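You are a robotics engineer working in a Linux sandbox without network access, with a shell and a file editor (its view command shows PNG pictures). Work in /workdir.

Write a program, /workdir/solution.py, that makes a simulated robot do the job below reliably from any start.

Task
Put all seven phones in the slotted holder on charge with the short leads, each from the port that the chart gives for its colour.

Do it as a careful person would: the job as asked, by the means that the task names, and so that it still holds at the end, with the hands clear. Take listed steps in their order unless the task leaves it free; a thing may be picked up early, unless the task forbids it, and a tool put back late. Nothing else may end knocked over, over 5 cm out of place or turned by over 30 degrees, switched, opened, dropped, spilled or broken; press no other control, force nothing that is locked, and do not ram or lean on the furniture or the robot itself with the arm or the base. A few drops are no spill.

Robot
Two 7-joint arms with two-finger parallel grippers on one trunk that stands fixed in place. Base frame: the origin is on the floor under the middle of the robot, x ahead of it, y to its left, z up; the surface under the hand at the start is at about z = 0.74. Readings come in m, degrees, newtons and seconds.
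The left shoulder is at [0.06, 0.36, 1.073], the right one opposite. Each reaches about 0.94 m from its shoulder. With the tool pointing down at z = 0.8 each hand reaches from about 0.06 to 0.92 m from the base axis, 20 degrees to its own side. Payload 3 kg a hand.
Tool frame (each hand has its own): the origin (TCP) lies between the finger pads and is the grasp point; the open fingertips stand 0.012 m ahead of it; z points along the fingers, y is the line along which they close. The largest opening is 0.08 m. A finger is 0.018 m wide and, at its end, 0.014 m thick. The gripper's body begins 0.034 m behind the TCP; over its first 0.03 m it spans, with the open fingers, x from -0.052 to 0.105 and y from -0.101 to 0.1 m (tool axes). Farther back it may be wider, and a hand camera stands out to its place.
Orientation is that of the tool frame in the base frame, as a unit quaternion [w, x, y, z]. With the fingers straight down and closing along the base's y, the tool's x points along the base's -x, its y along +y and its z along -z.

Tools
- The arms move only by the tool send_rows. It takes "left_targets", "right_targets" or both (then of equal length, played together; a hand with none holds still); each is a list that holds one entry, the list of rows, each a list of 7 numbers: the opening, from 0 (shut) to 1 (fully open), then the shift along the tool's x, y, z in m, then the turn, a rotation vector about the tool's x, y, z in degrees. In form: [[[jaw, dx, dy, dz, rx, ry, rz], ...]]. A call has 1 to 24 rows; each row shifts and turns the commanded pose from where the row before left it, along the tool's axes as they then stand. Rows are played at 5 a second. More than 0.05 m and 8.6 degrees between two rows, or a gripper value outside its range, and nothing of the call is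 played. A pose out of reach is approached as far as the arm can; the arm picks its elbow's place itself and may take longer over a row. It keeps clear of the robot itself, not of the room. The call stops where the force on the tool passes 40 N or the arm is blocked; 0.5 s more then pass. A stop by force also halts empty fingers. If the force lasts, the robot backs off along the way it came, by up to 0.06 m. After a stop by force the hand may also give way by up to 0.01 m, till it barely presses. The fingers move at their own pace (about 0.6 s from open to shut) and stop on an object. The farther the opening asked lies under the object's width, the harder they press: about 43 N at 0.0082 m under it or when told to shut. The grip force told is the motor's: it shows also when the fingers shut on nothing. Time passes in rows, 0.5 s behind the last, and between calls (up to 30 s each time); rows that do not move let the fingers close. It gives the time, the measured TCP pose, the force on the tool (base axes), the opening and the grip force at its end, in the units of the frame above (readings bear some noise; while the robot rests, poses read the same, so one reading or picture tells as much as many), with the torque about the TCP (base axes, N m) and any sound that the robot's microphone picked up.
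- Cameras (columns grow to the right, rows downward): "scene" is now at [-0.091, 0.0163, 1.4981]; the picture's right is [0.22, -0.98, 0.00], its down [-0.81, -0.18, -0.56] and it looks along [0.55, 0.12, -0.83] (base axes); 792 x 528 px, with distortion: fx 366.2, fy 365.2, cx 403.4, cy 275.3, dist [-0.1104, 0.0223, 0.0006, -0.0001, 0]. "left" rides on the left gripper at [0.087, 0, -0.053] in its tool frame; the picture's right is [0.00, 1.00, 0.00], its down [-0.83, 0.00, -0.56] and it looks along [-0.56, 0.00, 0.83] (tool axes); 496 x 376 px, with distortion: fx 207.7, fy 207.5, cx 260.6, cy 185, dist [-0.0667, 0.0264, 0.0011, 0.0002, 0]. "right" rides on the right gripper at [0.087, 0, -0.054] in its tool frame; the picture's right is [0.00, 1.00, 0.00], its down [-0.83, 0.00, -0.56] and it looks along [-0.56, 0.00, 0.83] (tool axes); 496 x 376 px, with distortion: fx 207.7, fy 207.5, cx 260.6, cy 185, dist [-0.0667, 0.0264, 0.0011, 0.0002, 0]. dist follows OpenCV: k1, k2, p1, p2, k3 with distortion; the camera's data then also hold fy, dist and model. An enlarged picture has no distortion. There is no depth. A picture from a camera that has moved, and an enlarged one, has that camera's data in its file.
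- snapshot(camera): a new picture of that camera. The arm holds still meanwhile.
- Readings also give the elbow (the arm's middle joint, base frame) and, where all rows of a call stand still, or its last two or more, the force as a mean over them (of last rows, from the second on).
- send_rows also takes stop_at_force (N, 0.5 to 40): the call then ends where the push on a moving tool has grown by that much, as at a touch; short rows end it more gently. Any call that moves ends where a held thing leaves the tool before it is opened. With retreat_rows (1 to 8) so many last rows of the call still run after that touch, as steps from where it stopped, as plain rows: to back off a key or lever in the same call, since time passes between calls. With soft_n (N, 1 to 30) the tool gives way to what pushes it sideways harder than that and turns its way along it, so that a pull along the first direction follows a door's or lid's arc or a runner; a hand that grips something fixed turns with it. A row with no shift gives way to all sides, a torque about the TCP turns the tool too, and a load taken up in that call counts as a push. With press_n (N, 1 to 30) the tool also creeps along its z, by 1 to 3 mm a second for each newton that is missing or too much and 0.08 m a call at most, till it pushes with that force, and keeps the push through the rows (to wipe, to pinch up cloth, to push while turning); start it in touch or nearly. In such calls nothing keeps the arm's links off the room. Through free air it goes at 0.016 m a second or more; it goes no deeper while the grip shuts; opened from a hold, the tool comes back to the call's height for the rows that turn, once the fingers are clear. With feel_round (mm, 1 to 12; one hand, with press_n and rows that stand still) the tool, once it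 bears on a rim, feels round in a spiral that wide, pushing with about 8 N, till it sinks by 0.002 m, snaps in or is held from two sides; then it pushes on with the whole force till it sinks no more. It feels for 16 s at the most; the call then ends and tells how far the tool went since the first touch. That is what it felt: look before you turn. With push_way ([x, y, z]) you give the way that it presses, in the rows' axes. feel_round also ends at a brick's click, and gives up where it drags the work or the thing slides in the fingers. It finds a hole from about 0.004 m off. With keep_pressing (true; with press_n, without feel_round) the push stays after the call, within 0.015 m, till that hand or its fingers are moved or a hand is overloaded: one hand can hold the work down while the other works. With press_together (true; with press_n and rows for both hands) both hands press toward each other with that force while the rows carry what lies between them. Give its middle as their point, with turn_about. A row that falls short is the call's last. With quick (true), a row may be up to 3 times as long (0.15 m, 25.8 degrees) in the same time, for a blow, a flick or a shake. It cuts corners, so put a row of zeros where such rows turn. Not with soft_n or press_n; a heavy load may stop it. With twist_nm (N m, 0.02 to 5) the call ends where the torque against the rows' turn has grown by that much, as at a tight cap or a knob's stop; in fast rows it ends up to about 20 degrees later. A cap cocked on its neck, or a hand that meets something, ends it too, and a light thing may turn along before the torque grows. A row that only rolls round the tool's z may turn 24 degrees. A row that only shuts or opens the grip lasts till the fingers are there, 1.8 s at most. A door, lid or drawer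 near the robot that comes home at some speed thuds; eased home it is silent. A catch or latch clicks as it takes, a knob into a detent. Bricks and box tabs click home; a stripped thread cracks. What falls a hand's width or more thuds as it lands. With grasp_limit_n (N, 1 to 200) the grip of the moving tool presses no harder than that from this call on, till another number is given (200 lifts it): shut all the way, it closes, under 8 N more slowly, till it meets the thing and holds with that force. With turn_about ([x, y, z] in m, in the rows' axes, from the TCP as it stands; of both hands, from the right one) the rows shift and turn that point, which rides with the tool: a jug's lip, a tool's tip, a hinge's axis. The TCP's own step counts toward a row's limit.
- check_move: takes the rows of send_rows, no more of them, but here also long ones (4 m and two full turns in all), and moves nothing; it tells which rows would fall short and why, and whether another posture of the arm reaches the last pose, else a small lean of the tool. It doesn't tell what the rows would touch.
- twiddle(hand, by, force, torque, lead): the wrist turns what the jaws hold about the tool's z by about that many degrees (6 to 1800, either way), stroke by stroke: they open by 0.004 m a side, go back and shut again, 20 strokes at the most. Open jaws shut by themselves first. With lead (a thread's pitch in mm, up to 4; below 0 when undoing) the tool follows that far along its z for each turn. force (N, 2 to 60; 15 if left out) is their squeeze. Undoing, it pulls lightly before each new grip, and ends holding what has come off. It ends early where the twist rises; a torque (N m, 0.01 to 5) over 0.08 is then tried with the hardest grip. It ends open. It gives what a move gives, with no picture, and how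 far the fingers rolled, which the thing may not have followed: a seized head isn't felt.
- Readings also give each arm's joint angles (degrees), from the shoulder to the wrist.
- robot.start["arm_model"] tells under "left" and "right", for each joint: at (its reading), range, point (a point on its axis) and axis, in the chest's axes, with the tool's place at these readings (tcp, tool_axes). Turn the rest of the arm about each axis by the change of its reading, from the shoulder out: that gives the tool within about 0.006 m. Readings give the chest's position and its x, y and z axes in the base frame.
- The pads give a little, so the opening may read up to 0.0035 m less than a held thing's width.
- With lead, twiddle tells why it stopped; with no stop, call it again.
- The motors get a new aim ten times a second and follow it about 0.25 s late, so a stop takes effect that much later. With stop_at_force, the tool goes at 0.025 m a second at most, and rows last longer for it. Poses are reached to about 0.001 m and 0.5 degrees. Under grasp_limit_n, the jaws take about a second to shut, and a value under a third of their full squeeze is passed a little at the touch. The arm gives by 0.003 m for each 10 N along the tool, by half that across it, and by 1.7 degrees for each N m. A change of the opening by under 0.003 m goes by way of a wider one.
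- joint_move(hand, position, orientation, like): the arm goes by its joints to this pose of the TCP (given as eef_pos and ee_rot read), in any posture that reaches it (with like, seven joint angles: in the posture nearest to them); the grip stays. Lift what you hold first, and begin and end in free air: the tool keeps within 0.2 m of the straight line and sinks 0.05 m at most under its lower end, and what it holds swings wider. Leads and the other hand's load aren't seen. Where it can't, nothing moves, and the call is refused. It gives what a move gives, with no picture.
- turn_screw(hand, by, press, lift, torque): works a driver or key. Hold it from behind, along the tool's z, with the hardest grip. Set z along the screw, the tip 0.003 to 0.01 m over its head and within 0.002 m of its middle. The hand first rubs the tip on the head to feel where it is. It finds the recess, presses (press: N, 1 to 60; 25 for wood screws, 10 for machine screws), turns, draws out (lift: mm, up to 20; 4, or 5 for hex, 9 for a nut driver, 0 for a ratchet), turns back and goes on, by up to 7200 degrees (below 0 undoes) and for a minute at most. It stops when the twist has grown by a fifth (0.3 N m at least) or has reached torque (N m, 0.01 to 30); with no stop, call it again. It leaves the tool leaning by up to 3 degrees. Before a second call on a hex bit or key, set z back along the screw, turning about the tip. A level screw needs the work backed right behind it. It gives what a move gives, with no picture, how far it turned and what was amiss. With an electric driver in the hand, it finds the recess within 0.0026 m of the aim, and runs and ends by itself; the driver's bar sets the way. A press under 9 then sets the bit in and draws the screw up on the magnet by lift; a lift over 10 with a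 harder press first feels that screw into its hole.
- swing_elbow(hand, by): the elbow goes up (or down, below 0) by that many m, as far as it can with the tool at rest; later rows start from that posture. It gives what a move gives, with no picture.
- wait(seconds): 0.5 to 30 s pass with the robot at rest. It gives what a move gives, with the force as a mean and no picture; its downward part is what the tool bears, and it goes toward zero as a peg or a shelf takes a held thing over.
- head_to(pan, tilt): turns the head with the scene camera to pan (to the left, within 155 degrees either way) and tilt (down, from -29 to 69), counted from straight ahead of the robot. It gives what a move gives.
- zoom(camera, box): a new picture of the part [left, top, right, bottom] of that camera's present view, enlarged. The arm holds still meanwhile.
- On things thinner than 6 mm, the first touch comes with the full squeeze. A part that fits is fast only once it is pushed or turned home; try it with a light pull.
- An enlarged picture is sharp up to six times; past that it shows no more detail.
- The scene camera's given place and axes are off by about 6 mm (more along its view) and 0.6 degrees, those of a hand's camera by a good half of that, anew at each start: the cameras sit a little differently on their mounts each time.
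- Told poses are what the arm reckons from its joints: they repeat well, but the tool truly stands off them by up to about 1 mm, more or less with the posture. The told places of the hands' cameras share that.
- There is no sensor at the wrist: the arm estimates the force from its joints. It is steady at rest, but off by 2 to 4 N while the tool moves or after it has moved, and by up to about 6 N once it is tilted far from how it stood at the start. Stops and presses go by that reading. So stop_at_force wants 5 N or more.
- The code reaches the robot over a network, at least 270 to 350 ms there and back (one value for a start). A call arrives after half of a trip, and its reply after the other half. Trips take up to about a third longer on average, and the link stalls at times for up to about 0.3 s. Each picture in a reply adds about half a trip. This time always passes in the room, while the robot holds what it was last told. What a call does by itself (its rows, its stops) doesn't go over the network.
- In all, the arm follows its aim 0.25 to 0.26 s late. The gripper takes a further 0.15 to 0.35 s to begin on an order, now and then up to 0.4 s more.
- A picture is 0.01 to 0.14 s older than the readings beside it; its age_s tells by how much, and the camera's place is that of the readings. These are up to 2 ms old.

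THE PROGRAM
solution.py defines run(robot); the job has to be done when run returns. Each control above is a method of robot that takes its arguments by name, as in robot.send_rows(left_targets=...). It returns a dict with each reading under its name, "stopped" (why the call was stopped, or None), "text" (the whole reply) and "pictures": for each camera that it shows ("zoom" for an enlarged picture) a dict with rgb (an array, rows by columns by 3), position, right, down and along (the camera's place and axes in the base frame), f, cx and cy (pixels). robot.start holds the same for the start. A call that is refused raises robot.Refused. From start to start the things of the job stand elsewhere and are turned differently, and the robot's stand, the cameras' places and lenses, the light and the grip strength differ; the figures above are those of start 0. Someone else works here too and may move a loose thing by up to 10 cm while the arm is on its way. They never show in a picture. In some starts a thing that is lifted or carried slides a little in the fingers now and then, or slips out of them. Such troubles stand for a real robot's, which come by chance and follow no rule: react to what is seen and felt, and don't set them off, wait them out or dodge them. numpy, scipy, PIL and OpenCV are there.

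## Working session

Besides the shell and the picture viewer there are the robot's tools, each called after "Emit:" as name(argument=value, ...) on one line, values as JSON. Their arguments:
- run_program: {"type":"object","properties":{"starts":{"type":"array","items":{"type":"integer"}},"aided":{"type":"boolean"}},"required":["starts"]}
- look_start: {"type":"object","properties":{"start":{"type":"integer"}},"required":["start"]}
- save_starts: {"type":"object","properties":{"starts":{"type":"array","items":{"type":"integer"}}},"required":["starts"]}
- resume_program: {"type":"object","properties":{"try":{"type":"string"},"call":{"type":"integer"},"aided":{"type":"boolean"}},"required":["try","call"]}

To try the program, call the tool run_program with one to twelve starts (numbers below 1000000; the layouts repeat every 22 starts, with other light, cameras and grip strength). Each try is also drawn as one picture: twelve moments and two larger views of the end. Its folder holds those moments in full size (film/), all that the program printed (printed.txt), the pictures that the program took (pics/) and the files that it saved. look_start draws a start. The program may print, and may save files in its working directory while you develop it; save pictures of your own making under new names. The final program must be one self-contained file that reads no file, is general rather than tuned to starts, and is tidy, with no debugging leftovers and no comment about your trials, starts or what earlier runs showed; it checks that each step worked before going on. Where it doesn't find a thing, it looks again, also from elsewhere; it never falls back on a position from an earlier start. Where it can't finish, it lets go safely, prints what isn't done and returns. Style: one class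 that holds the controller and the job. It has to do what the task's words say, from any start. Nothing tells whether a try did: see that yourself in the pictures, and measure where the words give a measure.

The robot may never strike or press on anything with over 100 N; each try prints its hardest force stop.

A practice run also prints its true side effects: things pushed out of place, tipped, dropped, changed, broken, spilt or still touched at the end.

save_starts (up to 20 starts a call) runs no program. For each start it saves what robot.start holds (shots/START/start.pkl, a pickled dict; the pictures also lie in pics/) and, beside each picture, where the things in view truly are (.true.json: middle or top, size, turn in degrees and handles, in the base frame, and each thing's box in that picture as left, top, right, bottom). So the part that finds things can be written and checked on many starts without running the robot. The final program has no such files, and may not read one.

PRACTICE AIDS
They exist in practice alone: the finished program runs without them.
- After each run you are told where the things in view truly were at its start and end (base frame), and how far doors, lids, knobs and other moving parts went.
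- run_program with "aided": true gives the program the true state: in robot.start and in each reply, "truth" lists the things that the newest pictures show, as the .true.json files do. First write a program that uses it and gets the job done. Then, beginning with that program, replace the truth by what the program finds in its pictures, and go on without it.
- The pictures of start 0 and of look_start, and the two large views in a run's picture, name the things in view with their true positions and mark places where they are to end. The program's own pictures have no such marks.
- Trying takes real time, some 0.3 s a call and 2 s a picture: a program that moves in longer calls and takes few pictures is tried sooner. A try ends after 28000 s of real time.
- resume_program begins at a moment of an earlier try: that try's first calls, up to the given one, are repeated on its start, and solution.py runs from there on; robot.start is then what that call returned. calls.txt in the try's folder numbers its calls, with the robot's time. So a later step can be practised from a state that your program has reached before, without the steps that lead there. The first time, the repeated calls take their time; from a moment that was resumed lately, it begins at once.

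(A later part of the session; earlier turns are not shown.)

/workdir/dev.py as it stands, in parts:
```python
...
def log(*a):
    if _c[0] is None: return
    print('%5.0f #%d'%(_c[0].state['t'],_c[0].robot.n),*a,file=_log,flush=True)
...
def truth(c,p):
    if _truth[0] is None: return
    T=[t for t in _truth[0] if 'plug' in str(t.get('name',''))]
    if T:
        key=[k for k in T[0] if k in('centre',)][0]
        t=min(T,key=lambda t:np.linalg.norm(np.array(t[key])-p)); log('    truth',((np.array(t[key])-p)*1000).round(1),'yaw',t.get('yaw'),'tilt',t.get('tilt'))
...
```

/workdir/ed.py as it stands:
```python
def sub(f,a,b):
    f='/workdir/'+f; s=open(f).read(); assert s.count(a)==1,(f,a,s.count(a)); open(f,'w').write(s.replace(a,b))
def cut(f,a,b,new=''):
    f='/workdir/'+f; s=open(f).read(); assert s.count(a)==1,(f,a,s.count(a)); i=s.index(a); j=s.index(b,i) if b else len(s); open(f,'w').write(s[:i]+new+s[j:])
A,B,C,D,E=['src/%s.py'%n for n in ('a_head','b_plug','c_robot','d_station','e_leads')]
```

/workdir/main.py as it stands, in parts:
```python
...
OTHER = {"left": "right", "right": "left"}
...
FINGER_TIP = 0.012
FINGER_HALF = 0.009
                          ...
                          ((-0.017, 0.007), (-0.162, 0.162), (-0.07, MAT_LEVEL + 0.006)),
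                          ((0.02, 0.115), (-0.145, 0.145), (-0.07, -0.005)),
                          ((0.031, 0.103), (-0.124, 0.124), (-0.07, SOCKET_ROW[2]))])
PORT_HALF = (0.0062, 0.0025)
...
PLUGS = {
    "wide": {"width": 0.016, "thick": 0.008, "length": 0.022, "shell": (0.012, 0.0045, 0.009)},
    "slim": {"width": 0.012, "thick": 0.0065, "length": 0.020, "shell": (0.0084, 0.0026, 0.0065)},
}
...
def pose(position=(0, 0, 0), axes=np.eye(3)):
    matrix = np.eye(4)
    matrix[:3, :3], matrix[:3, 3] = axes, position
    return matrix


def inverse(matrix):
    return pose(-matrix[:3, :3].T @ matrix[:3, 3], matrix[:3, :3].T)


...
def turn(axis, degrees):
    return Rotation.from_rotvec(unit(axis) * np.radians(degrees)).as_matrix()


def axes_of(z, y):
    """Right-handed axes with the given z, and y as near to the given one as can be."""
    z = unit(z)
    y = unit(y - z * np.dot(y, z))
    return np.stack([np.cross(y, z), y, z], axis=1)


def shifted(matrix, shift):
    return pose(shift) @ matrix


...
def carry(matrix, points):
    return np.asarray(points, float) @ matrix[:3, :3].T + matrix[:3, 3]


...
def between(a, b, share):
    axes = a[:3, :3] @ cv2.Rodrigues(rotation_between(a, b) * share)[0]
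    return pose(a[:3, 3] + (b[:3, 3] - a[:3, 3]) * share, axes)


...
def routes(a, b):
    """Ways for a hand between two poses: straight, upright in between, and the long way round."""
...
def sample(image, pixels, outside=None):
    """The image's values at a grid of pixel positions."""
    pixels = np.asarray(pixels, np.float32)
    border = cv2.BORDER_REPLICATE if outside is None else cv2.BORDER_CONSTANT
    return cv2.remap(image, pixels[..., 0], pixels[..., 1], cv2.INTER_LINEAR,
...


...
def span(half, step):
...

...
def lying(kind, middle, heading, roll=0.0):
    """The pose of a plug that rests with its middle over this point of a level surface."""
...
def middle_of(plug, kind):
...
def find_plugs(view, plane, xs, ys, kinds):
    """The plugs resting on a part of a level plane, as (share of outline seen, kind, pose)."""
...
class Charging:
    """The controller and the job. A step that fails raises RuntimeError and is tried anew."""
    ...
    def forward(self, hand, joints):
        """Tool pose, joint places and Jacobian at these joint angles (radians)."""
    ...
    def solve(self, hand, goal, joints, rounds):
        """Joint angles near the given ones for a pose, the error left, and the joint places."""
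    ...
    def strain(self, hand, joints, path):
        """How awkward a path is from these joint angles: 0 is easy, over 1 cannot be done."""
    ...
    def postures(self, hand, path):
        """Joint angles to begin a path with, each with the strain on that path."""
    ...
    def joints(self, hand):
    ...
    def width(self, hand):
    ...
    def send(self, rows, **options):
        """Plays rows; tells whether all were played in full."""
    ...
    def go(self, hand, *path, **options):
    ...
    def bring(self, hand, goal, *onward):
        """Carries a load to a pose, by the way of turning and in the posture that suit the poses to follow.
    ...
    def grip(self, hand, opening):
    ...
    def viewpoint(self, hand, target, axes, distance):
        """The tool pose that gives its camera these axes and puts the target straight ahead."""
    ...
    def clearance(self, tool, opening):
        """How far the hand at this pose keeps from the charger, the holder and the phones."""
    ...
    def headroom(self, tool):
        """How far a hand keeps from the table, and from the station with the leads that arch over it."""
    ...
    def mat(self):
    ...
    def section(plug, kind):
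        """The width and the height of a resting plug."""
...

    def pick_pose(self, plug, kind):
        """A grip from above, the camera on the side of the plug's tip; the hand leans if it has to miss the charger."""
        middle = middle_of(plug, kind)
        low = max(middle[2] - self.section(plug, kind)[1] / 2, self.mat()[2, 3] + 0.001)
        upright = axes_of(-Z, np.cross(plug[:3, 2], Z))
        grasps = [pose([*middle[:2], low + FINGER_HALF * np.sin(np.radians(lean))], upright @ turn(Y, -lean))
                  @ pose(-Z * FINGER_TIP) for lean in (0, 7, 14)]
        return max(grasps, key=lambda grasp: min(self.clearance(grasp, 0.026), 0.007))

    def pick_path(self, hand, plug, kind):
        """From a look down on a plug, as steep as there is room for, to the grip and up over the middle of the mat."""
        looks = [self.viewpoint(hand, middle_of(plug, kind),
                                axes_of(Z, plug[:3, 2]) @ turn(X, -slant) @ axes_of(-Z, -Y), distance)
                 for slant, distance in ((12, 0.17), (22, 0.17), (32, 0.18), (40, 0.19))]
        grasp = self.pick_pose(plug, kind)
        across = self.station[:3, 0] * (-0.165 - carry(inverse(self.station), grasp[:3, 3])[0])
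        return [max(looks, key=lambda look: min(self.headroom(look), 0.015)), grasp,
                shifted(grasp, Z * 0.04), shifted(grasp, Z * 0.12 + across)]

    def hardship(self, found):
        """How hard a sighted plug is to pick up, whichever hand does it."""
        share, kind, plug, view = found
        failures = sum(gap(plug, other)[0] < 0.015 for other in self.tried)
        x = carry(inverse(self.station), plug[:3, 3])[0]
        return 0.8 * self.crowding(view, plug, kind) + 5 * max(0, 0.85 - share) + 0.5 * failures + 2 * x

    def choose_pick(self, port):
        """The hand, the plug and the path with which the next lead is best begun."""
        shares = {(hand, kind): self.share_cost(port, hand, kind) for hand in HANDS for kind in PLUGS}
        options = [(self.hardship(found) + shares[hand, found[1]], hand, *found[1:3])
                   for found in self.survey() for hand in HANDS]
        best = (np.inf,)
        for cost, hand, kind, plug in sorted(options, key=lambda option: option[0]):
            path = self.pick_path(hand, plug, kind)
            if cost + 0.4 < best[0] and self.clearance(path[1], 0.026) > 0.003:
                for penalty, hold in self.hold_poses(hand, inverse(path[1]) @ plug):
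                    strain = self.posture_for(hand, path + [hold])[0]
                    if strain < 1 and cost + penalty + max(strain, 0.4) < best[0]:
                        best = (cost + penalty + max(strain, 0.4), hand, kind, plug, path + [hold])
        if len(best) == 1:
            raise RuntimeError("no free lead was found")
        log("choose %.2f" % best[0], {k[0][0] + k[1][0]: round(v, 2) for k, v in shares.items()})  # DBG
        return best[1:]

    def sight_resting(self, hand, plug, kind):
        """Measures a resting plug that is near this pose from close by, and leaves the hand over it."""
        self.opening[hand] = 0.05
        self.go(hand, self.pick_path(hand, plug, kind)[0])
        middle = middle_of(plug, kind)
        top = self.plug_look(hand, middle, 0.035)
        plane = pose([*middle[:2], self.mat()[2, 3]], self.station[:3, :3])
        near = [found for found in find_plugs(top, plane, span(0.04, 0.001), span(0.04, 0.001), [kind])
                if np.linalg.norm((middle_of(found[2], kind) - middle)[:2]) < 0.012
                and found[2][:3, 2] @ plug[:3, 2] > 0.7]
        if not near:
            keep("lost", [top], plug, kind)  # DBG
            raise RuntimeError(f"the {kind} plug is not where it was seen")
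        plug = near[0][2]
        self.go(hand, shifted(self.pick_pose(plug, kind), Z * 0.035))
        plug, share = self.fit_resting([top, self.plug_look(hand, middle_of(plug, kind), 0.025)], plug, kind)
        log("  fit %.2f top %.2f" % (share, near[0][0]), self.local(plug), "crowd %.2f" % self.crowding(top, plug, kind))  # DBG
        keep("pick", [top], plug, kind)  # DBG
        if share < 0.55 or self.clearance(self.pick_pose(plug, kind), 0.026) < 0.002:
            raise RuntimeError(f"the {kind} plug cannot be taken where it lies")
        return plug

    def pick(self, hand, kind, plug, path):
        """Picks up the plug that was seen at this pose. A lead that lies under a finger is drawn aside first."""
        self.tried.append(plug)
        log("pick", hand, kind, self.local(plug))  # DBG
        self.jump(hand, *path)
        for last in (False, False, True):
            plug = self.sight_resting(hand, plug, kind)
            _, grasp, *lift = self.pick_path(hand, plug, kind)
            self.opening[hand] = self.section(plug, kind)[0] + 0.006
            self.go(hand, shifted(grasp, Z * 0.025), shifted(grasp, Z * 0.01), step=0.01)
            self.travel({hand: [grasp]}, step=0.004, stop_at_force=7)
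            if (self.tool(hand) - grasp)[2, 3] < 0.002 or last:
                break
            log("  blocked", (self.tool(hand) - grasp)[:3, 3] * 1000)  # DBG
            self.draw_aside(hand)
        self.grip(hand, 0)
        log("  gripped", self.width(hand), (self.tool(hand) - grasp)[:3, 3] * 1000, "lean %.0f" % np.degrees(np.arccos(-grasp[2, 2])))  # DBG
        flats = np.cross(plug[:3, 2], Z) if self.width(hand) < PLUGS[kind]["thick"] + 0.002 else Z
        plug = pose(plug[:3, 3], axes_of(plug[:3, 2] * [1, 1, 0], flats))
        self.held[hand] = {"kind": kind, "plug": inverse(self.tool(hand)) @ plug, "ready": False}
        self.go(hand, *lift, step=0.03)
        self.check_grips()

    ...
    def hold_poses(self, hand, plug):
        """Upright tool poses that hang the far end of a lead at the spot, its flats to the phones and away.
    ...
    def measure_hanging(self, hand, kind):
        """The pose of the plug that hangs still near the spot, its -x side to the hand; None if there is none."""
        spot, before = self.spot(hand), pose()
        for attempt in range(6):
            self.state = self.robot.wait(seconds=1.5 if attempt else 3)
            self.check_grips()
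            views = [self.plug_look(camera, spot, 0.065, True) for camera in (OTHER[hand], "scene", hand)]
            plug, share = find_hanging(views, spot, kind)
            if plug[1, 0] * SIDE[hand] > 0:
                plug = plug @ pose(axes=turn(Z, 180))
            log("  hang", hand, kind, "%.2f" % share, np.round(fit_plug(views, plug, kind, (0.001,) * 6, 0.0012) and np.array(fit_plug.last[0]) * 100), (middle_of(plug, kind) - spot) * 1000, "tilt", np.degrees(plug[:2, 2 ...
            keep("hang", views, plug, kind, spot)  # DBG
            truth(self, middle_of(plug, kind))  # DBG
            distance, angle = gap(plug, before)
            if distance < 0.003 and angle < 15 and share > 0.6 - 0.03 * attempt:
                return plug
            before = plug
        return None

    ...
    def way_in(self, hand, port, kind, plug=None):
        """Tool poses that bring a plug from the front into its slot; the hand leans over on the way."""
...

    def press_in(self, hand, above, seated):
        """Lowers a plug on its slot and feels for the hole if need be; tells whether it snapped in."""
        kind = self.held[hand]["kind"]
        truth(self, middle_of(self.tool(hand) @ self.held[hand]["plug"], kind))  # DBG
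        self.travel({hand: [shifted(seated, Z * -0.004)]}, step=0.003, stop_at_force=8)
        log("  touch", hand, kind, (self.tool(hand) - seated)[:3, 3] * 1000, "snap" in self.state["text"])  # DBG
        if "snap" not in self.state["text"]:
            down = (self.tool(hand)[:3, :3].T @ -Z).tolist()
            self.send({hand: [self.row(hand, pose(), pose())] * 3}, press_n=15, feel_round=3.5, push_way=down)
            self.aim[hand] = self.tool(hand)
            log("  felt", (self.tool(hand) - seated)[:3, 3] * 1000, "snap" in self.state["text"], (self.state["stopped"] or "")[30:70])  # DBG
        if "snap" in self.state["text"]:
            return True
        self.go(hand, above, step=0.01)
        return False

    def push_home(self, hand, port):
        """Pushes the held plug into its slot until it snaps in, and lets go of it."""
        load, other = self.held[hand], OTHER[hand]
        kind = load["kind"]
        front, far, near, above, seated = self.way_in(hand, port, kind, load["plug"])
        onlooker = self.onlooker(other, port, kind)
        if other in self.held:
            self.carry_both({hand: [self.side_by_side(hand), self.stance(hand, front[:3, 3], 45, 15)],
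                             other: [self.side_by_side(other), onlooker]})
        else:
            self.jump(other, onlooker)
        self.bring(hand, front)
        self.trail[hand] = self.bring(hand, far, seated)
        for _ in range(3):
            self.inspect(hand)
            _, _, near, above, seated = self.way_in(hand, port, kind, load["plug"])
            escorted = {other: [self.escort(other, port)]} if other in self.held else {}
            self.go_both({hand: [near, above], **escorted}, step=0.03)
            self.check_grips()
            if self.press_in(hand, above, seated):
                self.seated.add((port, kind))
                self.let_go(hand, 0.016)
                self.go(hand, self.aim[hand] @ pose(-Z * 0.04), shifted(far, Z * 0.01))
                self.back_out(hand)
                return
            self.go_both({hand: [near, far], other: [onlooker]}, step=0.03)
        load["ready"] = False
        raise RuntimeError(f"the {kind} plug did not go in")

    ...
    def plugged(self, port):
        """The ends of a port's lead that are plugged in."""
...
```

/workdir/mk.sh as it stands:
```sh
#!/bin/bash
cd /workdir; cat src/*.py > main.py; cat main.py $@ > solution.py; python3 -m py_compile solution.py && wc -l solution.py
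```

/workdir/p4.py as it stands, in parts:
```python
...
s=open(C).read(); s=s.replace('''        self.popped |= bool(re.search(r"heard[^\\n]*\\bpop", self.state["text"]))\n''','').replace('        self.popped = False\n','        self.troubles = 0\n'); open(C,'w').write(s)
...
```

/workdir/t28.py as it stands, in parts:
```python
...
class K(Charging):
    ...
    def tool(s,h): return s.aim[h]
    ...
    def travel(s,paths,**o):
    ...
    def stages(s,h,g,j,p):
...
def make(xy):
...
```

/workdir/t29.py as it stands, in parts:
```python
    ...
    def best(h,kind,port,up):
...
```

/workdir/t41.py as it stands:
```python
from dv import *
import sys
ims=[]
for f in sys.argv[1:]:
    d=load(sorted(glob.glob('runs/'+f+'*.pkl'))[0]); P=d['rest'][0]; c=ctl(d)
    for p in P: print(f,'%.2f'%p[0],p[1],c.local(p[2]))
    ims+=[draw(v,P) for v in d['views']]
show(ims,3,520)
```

View /workdir/viz/a.png

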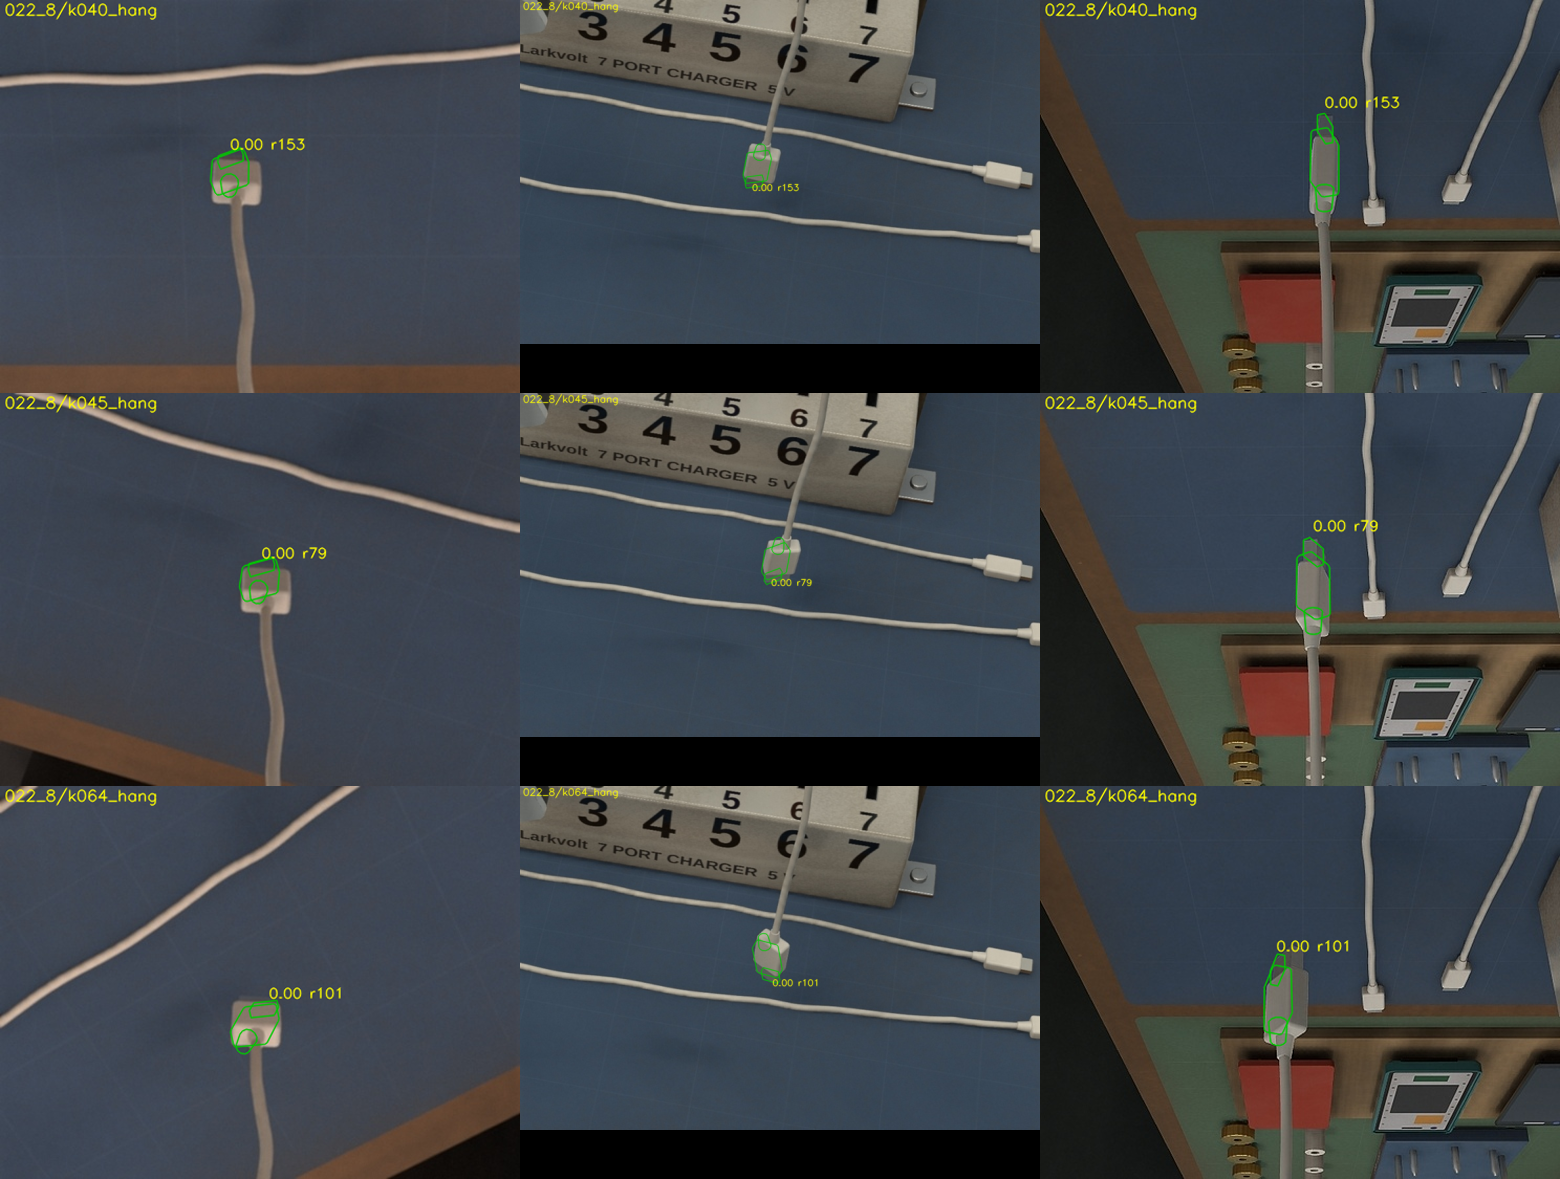

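```bash
cd /workdir; python3 t41.py 022_start8/k037; grep -A12 "^ *166 #87" runs/022_start15/log.txt | head -3; sed -n '/^8[3-9] \|^9[0-9] \|^10[0-9] /p' runs/022_start15/moves.txt | cut -c1-200
```

```text
022_start8/k037 0.98 wide [-44 177 3.7] head 87 pitch -1 roll -1
022_start8/k037 0.96 wide [-99 210 3.6] head 89 pitch -1 roll -1
022_start8/k037 0.94 wide [-114 152 4.2] head 93 pitch 1 roll 2
022_start8/k037 0.94 slim [-102 -238 2.9] head -87 pitch -1 roll 1
022_start8/k037 0.93 slim [-59 -213 3.4] head -94 pitch 1 roll 0
022_start8/k037 0.81 wide [-103 -239 3.9] head -87 pitch -2 roll -29
022_start8/k037 0.80 wide [-99 -181 4.6] head -95 pitch 0 roll -13
022_start8/k037 0.76 wide [-63 -214 8.6] head -96 pitch 3 roll -74
022_start8/k037 0.75 slim [-95 -179 4.6] head -85 pitch 0 roll -81
022_start8/k037 0.65 slim [-67 -302 6.2] head -179 pitch 1 roll -72
022_start8/k037 0.63 slim [-23 -302 4.9] head -1 pitch 0 roll 75
022_start8/k037 0.47 wide [9 151 8.5] head 97 pitch -1 roll 45
022_start8/k037 0.47 slim [-33 -30 7.1] head -93 pitch 2 roll -50
022_start8/k037 0.45 slim [11 -146 7.0] head -96 pitch 0 roll 45
  166 #87   bring left 0.79 stages 4
  168 #89   refused left [483.7 228.7 907.2] 0.49
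  170 #91   refused left [491.2 228.7 897.2] 0.84
83 155.2 send_ r n3 p[0.535, 0.191, 0.985] q[60, 28, -7, 101, -66, 39, 104] F[0.6, -1.2, 0.1] w0.0160  (7 36) 
84 157.6 joint r n0 p[0.504, 0.191, 1.015] q[42, 30, 13, 86, -12, 62, 58] F[-0.2, -0.9, 1.0] w0.0160  
85 158.8 send_ r n2 p[0.485, 0.14, 1.065] q[39, 18, 14, 97, -9, 63, 56] F[0.0, -0.3, 0.5] w0.0160  (6 62) 
86 162.7 joint r n0 p[0.459, 0.038, 0.962] q[20, 7, 23, 132, 24, 30, -67] F[0.2, -0.8, 2.8] w0.0160  
87 166.1 send_ l n12 p[0.469, 0.228, 0.927] q[-20, -10, 40, 154, 10, 29, 11] F[-0.4, 1.2, 0.7] w0.0072  (12 29) 
88 167.8 joint l n0 p[0.476, 0.229, 0.917] q[-28, -9, 49, 159, 7, 13, 16] F[-1.0, -0.1, 0.5] w0.0072  
89 joint_move REFUSED it found no way there; nothing moved
90 169.5 send_ l n2 p[0.484, 0.229, 0.908] q[-59, -11, 78, 163, -11, -6, 32] F[-0.2, 0.8, 0.6] w0.0072  (23 3) 
91 joint_move REFUSED it found no way there; nothing moved
92 171.4 send_ l n2 p[0.491, 0.229, 0.898] q[-84, -22, 105, 165, -10, -26, 38] F[0.4, 0.0, 1.6] w0.0072  (16 16) 
93 joint_move REFUSED it found no way there; nothing moved
97 174.9 send_ l n3 p[0.447, 0.228, 0.978] q[-16, -26, 39, 173, -8, -7, 34] F[0.1, -0.2, 0.8] w0.0072  (32 7) 
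98 176.4 send_ r n1 p[0.459, 0.039, 0.962] q[20, 7, 23, 132, 24, 30, -67] F[-0.3, -0.5, 2.7] w0.0279  
99 179.2 joint r n0 p[0.45, -0.35, 1.08] q[6, -28, -4, 146, -2, 62, 3] F[-0.4, 0.5, 0.1] w0.0279  
100 181.9 joint r n0 p[0.459, 0.039, 0.963] q[25, 7, 18, 132, 25, 30, -67] F[0.2, -1.9, 0.7] w0.0279  
101 184.1 joint l n0 p[0.469, 0.229, 0.927] q[13, -8, 5, 153, -2, 30, 20] F[-1.0, 2.5, 1.6] w0.0072  
102 186.1 joint l n0 p[0.476, 0.229, 0.918] q[37, -7, -23, 158, -27, 15, 39] F[0.6, 2.2, 1.0] w0.0072  
103 188.4 joint l n0 p[0.484, 0.229, 0.907] q[66, -2, -58, 154, -80, 5, 85] F[0.2, 0.5, 0.9] w0.0072  
104 190.7 joint l n0 p[0.491, 0.229, 0.897] q[99, -47, -91, 155, -120, 47, 100] F[0.8, 1.5, 3.3] w0.0072  
105 192.2 joint l n0 p[0.499, 0.229, 0.888] q[100, -64, -96, 158, -141, 62, 103] F[0.2, 0.6, 2.9] w0.0072  
107 194.1 send_ l n2 p[0.499, 0.229, 0.859] q[103, -64, -102, 157, -146, 63, 106] F[0.4, 0.0, 3.0] w0.0072  (3 63) 
```

View /workdir/viz/a.png

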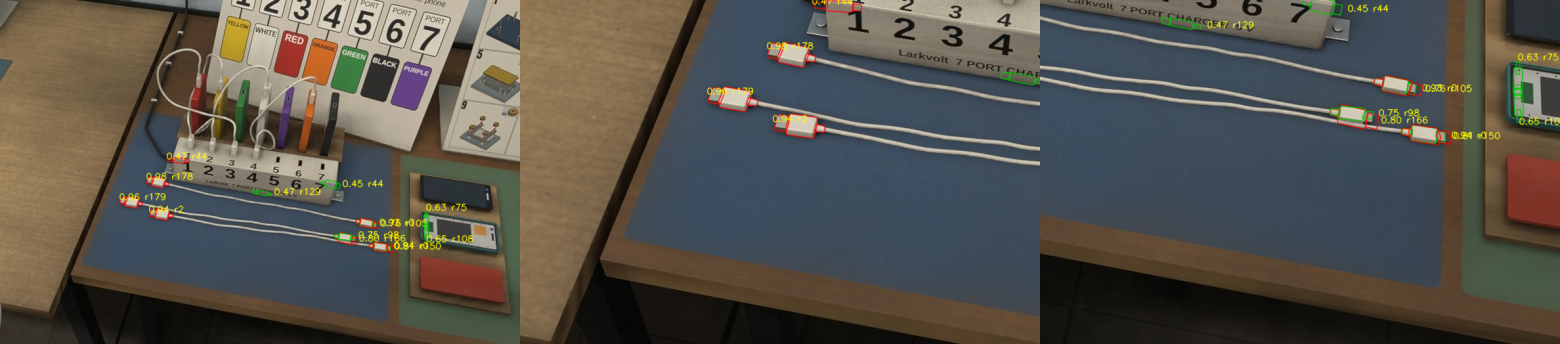

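```bash
cd /workdir; cat > t43.py <<'E'
exec(open('t28.py').read().split('for xy in')[0])
np.set_printoptions(precision=0)
c=make((0.568,0.115)); c.tag=''
front,far,near,above,seated=c.way_in('left',0,'wide')
print(np.degrees(c.arm['left']['range']).T)
for q0 in ([-20,-10,40,154,10,29,11],[13,-8,5,153,-2,30,20]):
    c.aim['left']=front; c.J['left']=c.solve('left',front,np.radians(q0),20)[0]
    print('start',np.degrees(c.J['left']),[round(c.strain('left',c.J['left'],r+[seated]),2) for r in routes(front,far)])
    for st,po in c.postures('left',[far,seated]):
        S=Charging.stages(c,'left',far,po,.03) if st<1 else []
        print('  %.2f'%st,np.degrees(po),'elbow',c.forward('left',po)[1][3]*1000)
        for p,a in S: print('        ',np.degrees(a),c.forward('left',a)[1][3]*1000,'%.2f'%c.strain('left',a,[p]))
E
python3 t43.py; grep -h -c "refused" runs/022_start*/log.txt | tr '\n' ' '; grep -h "refused" runs/022_start*/log.txt; grep -h "DRIFT" runs/022_start*/log.txt | wc -l
```

```text
[[-164.  -99. -164.    6. -164.  -33. -209.]
 [ 164.   99.  164.  174.  164.  179.  119.]]
start [-20. -10.  40. 153.   9.  30.  12.] [2.0, 2.0, 2.0]
  0.71 [ -80.   65.   83.  158. -142.   63.  102.] elbow [ 189.  633. 1197.]
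         [-30. -10.  52. 159.   7.  12.  15.] [  91.  303. 1393.] 0.32
         [-96.   4. 104. 153. -82.   7.  87.] [ 139.  370. 1390.] 0.30
         [ -81.   46.   89.  155. -120.   46.  101.] [ 178.  572. 1291.] 0.61
         [ -80.   65.   83.  158. -142.   63.  102.] [ 189.  633. 1197.] 0.61
  0.96 [ -77.   48.   85.  156. -139.   53.  114.] elbow [ 192.  577. 1279.]
         [-26. -10.  47. 158.   7.  16.  15.] [  89.  308. 1394.] 0.28
         [-40.  -7.  56. 161. -18.   2.  35.] [ 108.  311. 1392.] 0.42
         [ -78.    6.   86.  150. -103.   10.  107.] [ 149.  383. 1386.] 0.73
         [ -79.   36.   88.  154. -123.   39.  110.] [ 177.  529. 1327.] 0.81
         [ -77.   48.   85.  156. -139.   53.  114.] [ 192.  577. 1279.] 0.89
  0.73 [ 100.  -65.  -97.  159. -142.   63.  101.] elbow [ 189.  634. 1196.]
start [ 13.  -7.   5. 153.  -2.  29.  20.] [2.0, 2.0, 2.0]
  0.71 [ -80.   65.   83.  158. -142.   63.  102.] elbow [ 189.  633. 1197.]
         [ -4.  -7.  23. 158.  -6.  16.  24.] [  97.  331. 1396.] 0.28
         [-32.  -6.  46. 160. -29.   3.  44.] [ 111.  322. 1393.] 0.38
         [ -76.    5.   84.  150. -103.    9.  108.] [ 149.  377. 1387.] 0.75
         [ -80.   49.   88.  155. -124.   49.  103.] [ 181.  582. 1280.] 0.64
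         [ -80.   65.   83.  158. -142.   63.  102.] [ 189.  633. 1197.] 0.61
  0.96 [ -77.   48.   85.  156. -139.   53.  114.] elbow [ 192.  577. 1279.]
         [-16.  -6.  32. 160. -18.   7.  34.] [ 106.  327. 1395.] 0.37
         [ -73.    8.   82.  149. -113.   13.  117.] [ 154.  388. 1385.] 0.96
         [ -77.   48.   85.  156. -139.   53.  114.] [ 192.  577. 1279.] 0.89
  0.73 [ 100.  -65.  -97.  159. -142.   63.  101.] elbow [ 189.  634. 1196.]
         [ 40.  -7. -26. 158. -28.  14.  40.] [ 111.  364. 1395.] 0.27
         [ 72.  -2. -65. 153. -81.   5.  87.] [ 137.  362. 1390.] 0.28
         [  99.  -48.  -91.  155. -120.   48.  100.] [ 179.  580. 1283.] 0.59
         [ 100.  -65.  -97.  159. -142.   63.  101.] [ 189.  634. 1196.] 0.61
0 0 4 2 2 0 0 0 0 0 0 0   168 #89   refused left [483.7 228.7 907.2] 0.49
  170 #91   refused left [491.2 228.7 897.2] 0.84
  171 #93   refused left [498.7 228.7 887.2] 2.00
  171 #93 TROUBLE advance a move was refused: it found no way there; nothing moved
  255 #140   refused left [491.3 178.9 897. ] 1.08
  255 #140 TROUBLE advance a move was refused: it found no way there; nothing moved
  163 #92   refused left [491.9 178.2 897.2] 1.09
  163 #92 TROUBLE advance a move was refused: it found no way there; nothing moved
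1
```

```bash
cd /workdir; python3 - <<'E'
import re,glob
for f in sorted(glob.glob('runs/02[2]_start*/moves.txt'))+sorted(glob.glob('runs/019_start*/moves.txt')):
    last={}; out=[]
    for l in open(f):
        m=re.match(r'(\d+) [\d.]+ (\w+) ([lr]) n\d+ p(\[.*?\]) q(\[.*?\])',l)
        if not m:
            if 'REFUSED' in l: out.append('REF')
            continue
        q=eval(m[5]); h=m[3]
        if m[2]=='joint' and h in last:
            p=last[h]
            if q[0]<-45 and p[0]>=-45: out.append('%s-%s'%(h,m[1]))
            if q[0]>80 and p[0]<=80: out.append('%s+%s'%(h,m[1]))
        last[h]=q
    print(f[5:-10],*out)
E
```

```text
022_start11 r-172 r-183 r-216 r+366 r-408 r+540 r-583
022_start14 l-88 l-113 l-254 l-280 l-350 l-373 l-462 r-510
022_start15 REF REF REF l+104 l-187 l-265 l-290 l-444 l-468
022_start16 l-36 l-139 REF l-151 l-234 l-312 l-336 l-394 l-515 r-563
022_start17 l-91 REF l-103 l-195 l-273 l-359 l-398 l-496 r-544
022_start18 l-91 l-170 l-249
022_start19 l-92 l-180 l-269
022_start24 r+177 r-223 r+352 r-394 r+550 r+636
022_start27 r-312 r-481 r-579
022_start34 l-87
022_start8 l-37 l-118 l-262 l+588 r-674
022_start9 r-350 r-564 r-658
019_start0 l-36 l-119 l-257 l-348 REF r-517
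019_start1 REF l+100 l-181 l+203 REF l+287 l-310 l-446
019_start2 REF r+162 r-206 REF r+330 r-416 r+497 r-538 r-567 r-596 r-625 r-679 r-695 r-724 r-753 r-782 r-823 r-852 r-881 r-910
019_start3 l-102 r-342 r-519 r-600
019_start4 REF l+98 l-131 l-280 l-379 r-532
019_start5 r-313 r-1774
019_start6 r-346 r-516
019_start7 REF l+103 l-128 l-283 l-375 REF r-548
```

```bash
cd /workdir; cat > p6.py <<'E'
from ed import *
sub(A,'''                          ((0.02, 0.115), (-0.145, 0.145), (-0.07, -0.005)),
''','''                          ((-0.01, 0.01), (-0.12, 0.12), (-0.07, 0.06)),
                          ((0.02, 0.115), (-0.145, 0.145), (-0.07, -0.005)),
''')
cut(E,'    def pick_pose(self, plug, kind):','    def hardship(self, found):','''    def pick_pose(self, plug, kind):
        """A grip from above with the camera on the side of the plug's tip: its clearance, pose and opening.

        The hand leans, and is turned off the plug's line, as far as it takes to miss the charger.
        """
        middle, (width, height) = middle_of(plug, kind), self.section(plug, kind)
        low = max(middle[2] - height / 2, self.mat()[2, 3] + 0.001)
        upright = pose([*middle[:2], low], axes_of(-Z, np.cross(plug[:3, 2], Z)))
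        options = []
        for yaw, lean in sorted(itertools.product(range(-32, 33, 8), range(-35, 15, 7)), key=np.linalg.norm):
            corner = FINGER_HALF * np.sin(np.radians(lean))
            grasp = (upright @ pose(axes=turn(Z, yaw)) @ pose([-0.8 * corner, 0, -abs(corner)], turn(Y, -lean))
                     @ pose(-Z * FINGER_TIP))
            opening = (width + 2 * FINGER_HALF * abs(np.sin(np.radians(yaw)))) / np.cos(np.radians(yaw)) + 0.006
            room = min(self.clearance(grasp, opening), self.clearance(shifted(grasp, Z * 0.035), 0.05) - 0.003)
            options.append((room, grasp, opening))
            if room > 0.007:
                break
        return max(options, key=lambda option: option[0])

    def pick_path(self, hand, plug, kind):
        """From a look down on a plug, as steep as there is room for, to the grip and up over the middle of the mat."""
        grasp = self.pick_pose(plug, kind)[1]
        level = axes_of(Z, np.cross(Z, grasp[:3, 1]))
        looks = [self.viewpoint(hand, middle_of(plug, kind), level @ turn(X, -slant) @ axes_of(-Z, -Y), distance)
                 for distance in (0.17, 0.2, 0.24) for slant in (12, 22, 32, 40, 0, -12)]
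        across = self.station[:3, 0] * (-0.165 - carry(inverse(self.station), grasp[:3, 3])[0])
        return [max(looks, key=lambda look: min(self.headroom(look), 0.015)), grasp,
                shifted(grasp, Z * 0.04), shifted(grasp, Z * 0.12 + across)]

''')
sub(E,'''            path = self.pick_path(hand, plug, kind)
            if cost + 0.4 < best[0] and self.clearance(path[1], 0.026) > 0.003:
''','''            if cost + 0.4 < best[0] and self.pick_pose(plug, kind)[0] > 0.004:
                path = self.pick_path(hand, plug, kind)
''')
sub(E,'''        near = [found for found in find_plugs(top, plane, span(0.04, 0.001), span(0.04, 0.001), [kind])
                if np.linalg.norm((middle_of(found[2], kind) - middle)[:2]) < 0.012
                and found[2][:3, 2] @ plug[:3, 2] > 0.7]
        if not near:
''','''        near = [found for found in find_plugs(top, plane, span(0.04, 0.001), span(0.04, 0.001), PLUGS)
                if np.linalg.norm((middle_of(found[2], found[1]) - middle)[:2]) < 0.012
                and found[2][:3, 2] @ plug[:3, 2] > 0.7]
        if not near or near[0][1] != kind:
''')
sub(E,"self.go(hand, shifted(self.pick_pose(plug, kind), Z * 0.035))","self.go(hand, shifted(self.pick_pose(plug, kind)[1], Z * 0.035))")
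sub(E,"if share < 0.55 or self.clearance(self.pick_pose(plug, kind), 0.026) < 0.002:","if share < 0.55 or self.pick_pose(plug, kind)[0] < 0.002:")
sub(E,"self.opening[hand] = self.section(plug, kind)[0] + 0.006\n","self.opening[hand] = self.pick_pose(plug, kind)[2]\n")
sub(E,'''"lean %.0f" % np.degrees(np.arccos(-grasp[2, 2])))  # DBG
        flats = np.cross(plug[:3, 2], Z) if self.width(hand) < PLUGS[kind]["thick"] + 0.002 else Z
        plug = pose(plug[:3, 3], axes_of(plug[:3, 2] * [1, 1, 0], flats))
''','''"lean %.0f yaw %.0f" % (np.degrees(np.arcsin(-grasp[2, 0])), np.degrees(np.arcsin(grasp[:3, 1] @ plug[:3, 2]))))  # DBG
        _, felt, side = min((abs(size[side] - 0.001 - self.width(hand)), name, side)
                            for name, size in PLUGS.items() for side in ("width", "thick"))
        if felt != kind:
            raise RuntimeError(f"the fingers do not feel a {kind} plug ({self.width(hand)} m)")
        axes = axes_of(np.cross(Z, grasp[:3, 1]), grasp[:3, 1] if side == "thick" else Z)
        plug = pose(middle_of(plug, kind), axes) @ pose(Z * PLUGS[kind]["length"] / 2)
''')
sub(E,"if distance < 0.003 and angle < 15 and share","if distance < 0.003 and angle < 15 + 4 * attempt and share")
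cut(E,'    def press_in(self, hand, above, seated):','    def push_home(self, hand, port):','''    def press_in(self, hand, above, seated):
        """Lowers a plug on its slot, feels for the hole if need be and presses it home; tells whether it snapped in."""
        kind = self.held[hand]["kind"]  # DBG
        truth(self, middle_of(self.tool(hand) @ self.held[hand]["plug"], kind))  # DBG
        self.travel({hand: [shifted(seated, Z * -0.004)]}, step=0.003, stop_at_force=8)
        snapped = "snap" in self.state["text"]
        log("  touch", hand, kind, (self.tool(hand) - seated)[:3, 3] * 1000, snapped)  # DBG
        self.send({hand: [self.row(hand, pose(), pose())] * (6 if snapped else 3)}, press_n=15,
                  push_way=(self.tool(hand)[:3, :3].T @ -Z).tolist(), **({} if snapped else {"feel_round": 3.5}))
        self.aim[hand] = self.tool(hand)
        log("  felt", (self.tool(hand) - seated)[:3, 3] * 1000, "snap" in self.state["text"], self.state[hand + "_wrist_force"], (self.state["stopped"] or "")[30:70])  # DBG
        if snapped or "snap" in self.state["text"]:
            return True
        self.go(hand, above, step=0.01)
        return False

''')
E
python3 p6.py; ./mk.sh
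cat > t44.py <<'E'
exec(open('t28.py').read().split('for xy in')[0])
c=make((0.618,0.015)); c.tag=''
import time
k='wide'
print('check dir', np.cross(Z,c.pick_pose(c.mat()@lying(k,np.array([-.15,.2,0]),90),k)[1][:3,1]))
for y in (0,.08,.13,.16,.19):
  print('y',y)
  for x in (-.045,-.06,-.08,-.11,-.14):
    row=[]
    for hd in range(-150,181,30):
      plug=c.mat()@lying(k,np.array([x,y,0]),hd)
      room,g,o=c.pick_pose(plug,k)
      if room<.004: row.append('     .      '); continue
      p=c.pick_path('left',plug,k)
      mid=min(c.clearance(between(p[0],shifted(p[1],Z*.035),s),.05) for s in np.linspace(0,1,8))
      up=min(c.clearance(between(p[2],p[3],s),.015) for s in np.linspace(0,1,8))
      row.append('%3.0f%4.0f%3.0f%s '%(np.degrees(np.arcsin(-g[2,0])),np.degrees(np.arcsin(g[:3,1]@plug[:3,2])),c.headroom(p[0])*1e3,'!' if min(mid,up)<.004 else ' '))
    print('%5.0f'%(x*1e3),'|'.join(row))
E
time python3 t44.py
```

```text
1636 solution.py
check dir [ 0.  1. -0.]
y 0
  -45      .      |     .      |     .      |     .      |     .      |     .      |     .      |     .      |     .      |     .      |     .      |     .      
  -60  14 -32 20  |     .      |     .      |     .      |     .      |     .      |     .      |     .      |     .      |     .      | 14  32 20  | 14   0 21  
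  -80  14 -16 35  |     .      |     .      |     .      |-35   8 44  |-35   0 50  |-35  -8 45  |     .      |     .      |     .      | 14  16 35  | 14   0 19  
 -110   7  -0 28  |  7 -32 31  |     .      |-21  24 44  |-14   0 43  |-21   0 44  |-14  -0 43  |-21 -24 45  |     .      |  7  32 31  |  7   0 29  | -0   0 49  
 -140  -0  -0 23  |  7   0 30  |-21  16 36  | -7  -0 49  | -0   0 73  | -7   0 74  | -0  -0 73  | -7   0 50  |-21 -16 37  |  7  -0 31  | -0   0 23  | -0   0 34  
y 0.08
  -45      .      |     .      |     .      |     .      |     .      |     .      |     .      |     .      |     .      |     .      |     .      |     .      
  -60  14 -32 20  |     .      |     .      |     .      |     .      |     .      |     .      |     .      |     .      |     .      | 14  32 20  | 14   0 21  
  -80  14 -16 35  |     .      |     .      |-35  32 44  |-35   0 43  |-35   0 50  |-35  -8 45  |     .      |     .      |     .      | 14  16 35  | 14   0 19  
 -110   7  -0 28  |  7 -32 31  |     .      |-14  24 44  |-14   0 43  |-21   0 44  |-14  -0 43  |-21 -24 45  |     .      | 14  24 27  | -0   0 34  | -0   0 49  
 -140  -0  -0 23  |  7   0 30  |-21  16 36  | -7  -0 50  | -0   0 73  | -7   0 74  | -0  -0 73  | -7   0 50  |-21 -16 37  |  7  -0 31  | -0   0 23  | -0   0 34  
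y 0.13
  -45      .      |     .      |     .      |     .      |     .      |     .      |     .      |     .      |     .      |     .      |     .      |     .      
  -60  14 -32 21  |     .      |     .      |     .      |     .      |     .      |     .      |     .      |     .      |     .      | 14  16 20  | 14   0 21  
  -80  14 -16 35  |     .      |-21  32 25  |-21   8 22  |-28 -16 18  |-21  16 46  |-28 -16 46  |     .      |     .      | 14  16 31  | 14   0 33  | 14   0 19  
 -110   7  -0 28  |  7 -32 31  |-21  24 54  | -7  -0 57  | -7  -8 45  |-14   8 42  | -7  -0 46  |-21 -24 49  |  7  32 29  |  7  -0 26  | -0   0 38  | -0   0 49  
 -140  -0  -0 23  |  7   0 30  | -0  24 69  | -0   0 74  | -0   0 73  | -7   0 74  | -0  -0 74  | -7   0 50  | -0  24 34  | -0  -0 42  | -0   0 23  | -0   0 34  
y 0.16
  -45      .      |     .      |     .      |     .      |-28  16 21  |-28 -16 22  |     .      |     .      |     .      | 14  24 17  | 14 -16 17  | 14 -32 16  
  -60  14 -32 22  |-21  32 30  |-21   8 25  |-14 -16 19  |-14  24 33  |-14   0 33  |-14 -32 33  |     .      | 14  16 20  | 14  -0 22  | 14   0 29  | 14   0 21  
  -80  14 -16 37  |-21  32 40  |-14   8 43  |-14  -0 27  |-14  24 18  | -0   8 25  |-14 -16 30  |     .      | 14   8 15  |  7  -8 36  | 14   0 25  | 14   0 20  
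 -110   7  -0 28  |  7 -32 31  | -7   8 57  | -0   0 57  | -7  -8 46  | -7   0 46  | -7  -0 61  |-21 -24 52  |  7   8 20  | -0  -0 36  | -0   0 18  | -0   0 50  
 -140  -0  -0 29  |  7   0 26  | -0   8 65  | -0   0 74  | -0   0 74  | -7   0 74  | -0  -0 74  | -7   0 50  | -0   8 18  | -0  -0 33  | -0   0 33  | -0   0 34  
y 0.19
  -45      .      |-21  16 31  |-14   0 18  |-28   0 49  | -7   8 24  |-14 -16 29  |-28 -32 36  | 14  24 31  | 14   0 32  | 14  -0 19  |  7   8 30  | 14 -16 30  
  -60   7 -32 35  | -0  24 38  | -0   0 33  |-14 -16 22  | -7   8 24  | -0  -8 36  | -7 -32 42  |  7  24 37  |  7   8 18  |  7  -0 27  |  7   8 21  | -0  -8 39  
  -80  14 -16 21  |-14  16 49  | -0   0 52  |-14  -0 34  | -7   8 34  | -0   0 46  |-14 -16 56  | 14  16 31  | -0   0 25  | -0  -0 37  | -0   0 40  | -0   0 24  
 -110   7  -0 28  |-14  16 49  | -0   0 74  | -0   0 60  | -7   0 61  | -0   0 62  | -7  -0 61  | 14  16 32  | -0   0 36  | -0  -0 54  | -0   0 33  | -0   0 52  
 -140  -0  -0 15  | -0   0 41  | -0   0 74  | -0   0 74  | -0   0 74  | -0   0 74  | -0  -0 74  | -0  -0 50  | -0   0 30  | -0  -0 15  | -0   0 25  | -0   0 36  
real	0m10.132s
user	0m10.260s
sys	0m0.044s
```

```bash
cd /workdir; cat > test_fault.py <<'E'

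import random
MOST_TROUBLES=12
_o={n:getattr(Charging,n) for n in('hang','carry_both','inspect','pick_pose','connect','press_in','pick')}
F={'type':None,'force':None}
def _drop(s,h,why):
    log('INJECT',why,h); s.grip(h,.03); s.state=s.robot.wait(seconds=.5); s.grip(h,0); F['type']=None; raise RuntimeError('injected '+why)
def _hang(s,h):
    if F['type']=='whole' and not s.held[h]['ready']:
        hold=min(s.hold_poses(h,s.held[h]['plug']),key=lambda o:o[0]+max(.4,s.strain(h,s.joints(h),[o[1]])))[1]
        f=random.choice([.3,.6,1]); s.bring(h,between(s.aim[h],hold,f)); _drop(s,h,'whole %.1f'%f)
    _o['hang'](s,h)
def _carry(s,p):
    _o['carry_both'](s,p)
    if F['type'] in('slim1','wide1') and all(l['ready'] for l in s.held.values()):
        _drop(s,[h for h,l in s.held.items() if l['kind']==F['type'][:4]][0],F['type'])
def _inspect(s,h):
    if F['type']==s.held[h]['kind']+'2': _drop(s,h,F['type'])
    _o['inspect'](s,h)
def _press(s,h,a,b):
    if F['type']=='wide3' and OTHER[h] in s.held:
        o=OTHER[h]; log('INJECT wide3'); s.grip(o,.03); s.grip(o,0); F['type']=None
    return _o['press_in'](s,h,a,b)
def _pose(s,plug,kind):
    r=_o['pick_pose'](s,plug,kind)
    if F['force']:
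        real=itertools.product
        class I:
            def __getattr__(_,n): return getattr(_it,n)
            def product(_,*a,**k): return [F['force']] if a and a[0]==range(-32,33,8) else real(*a,**k)
        globals()['itertools']=I()
        try: r2=_o['pick_pose'](s,plug,kind)
        finally: globals()['itertools']=_it
        if r2[0]>.007: return r2
    return r
_it=itertools
def _pick(s,*a):
    try: _o['pick'](s,*a)
    finally: F['force']=None
def _connect(s,port):
    F['type']=F['plan'].pop(0) if F['plan'] else None
    F['force']=(random.choice([-32,-24,24,32]),random.choice([-35,-21,0,14])); log('PLAN',F['type'],F['force'])
    return _o['connect'](s,port)
def _undone(s): return [p for p in F['ports'] if len(s.plugged(p))<2]
Charging.hang=_hang; Charging.carry_both=_carry; Charging.inspect=_inspect; Charging.pick_pose=_pose; Charging.connect=_connect; Charging.press_in=_press; Charging.pick=_pick; Charging.undone=_undone
_run0=run
def run(robot):
    random.seed(float(np.sum(robot.start['pictures']['scene']['rgb'])))
    F['plan']=['whole',random.choice(['wide2','wide3']),random.choice(['slim1','wide1','slim2','whole'])]; random.shuffle(F['plan'])
    F['ports']=sorted(random.sample(range(7),3))
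    _run0(robot)
E
./mk.sh dev.py test_fault.py
```

```text
1739 solution.py
```

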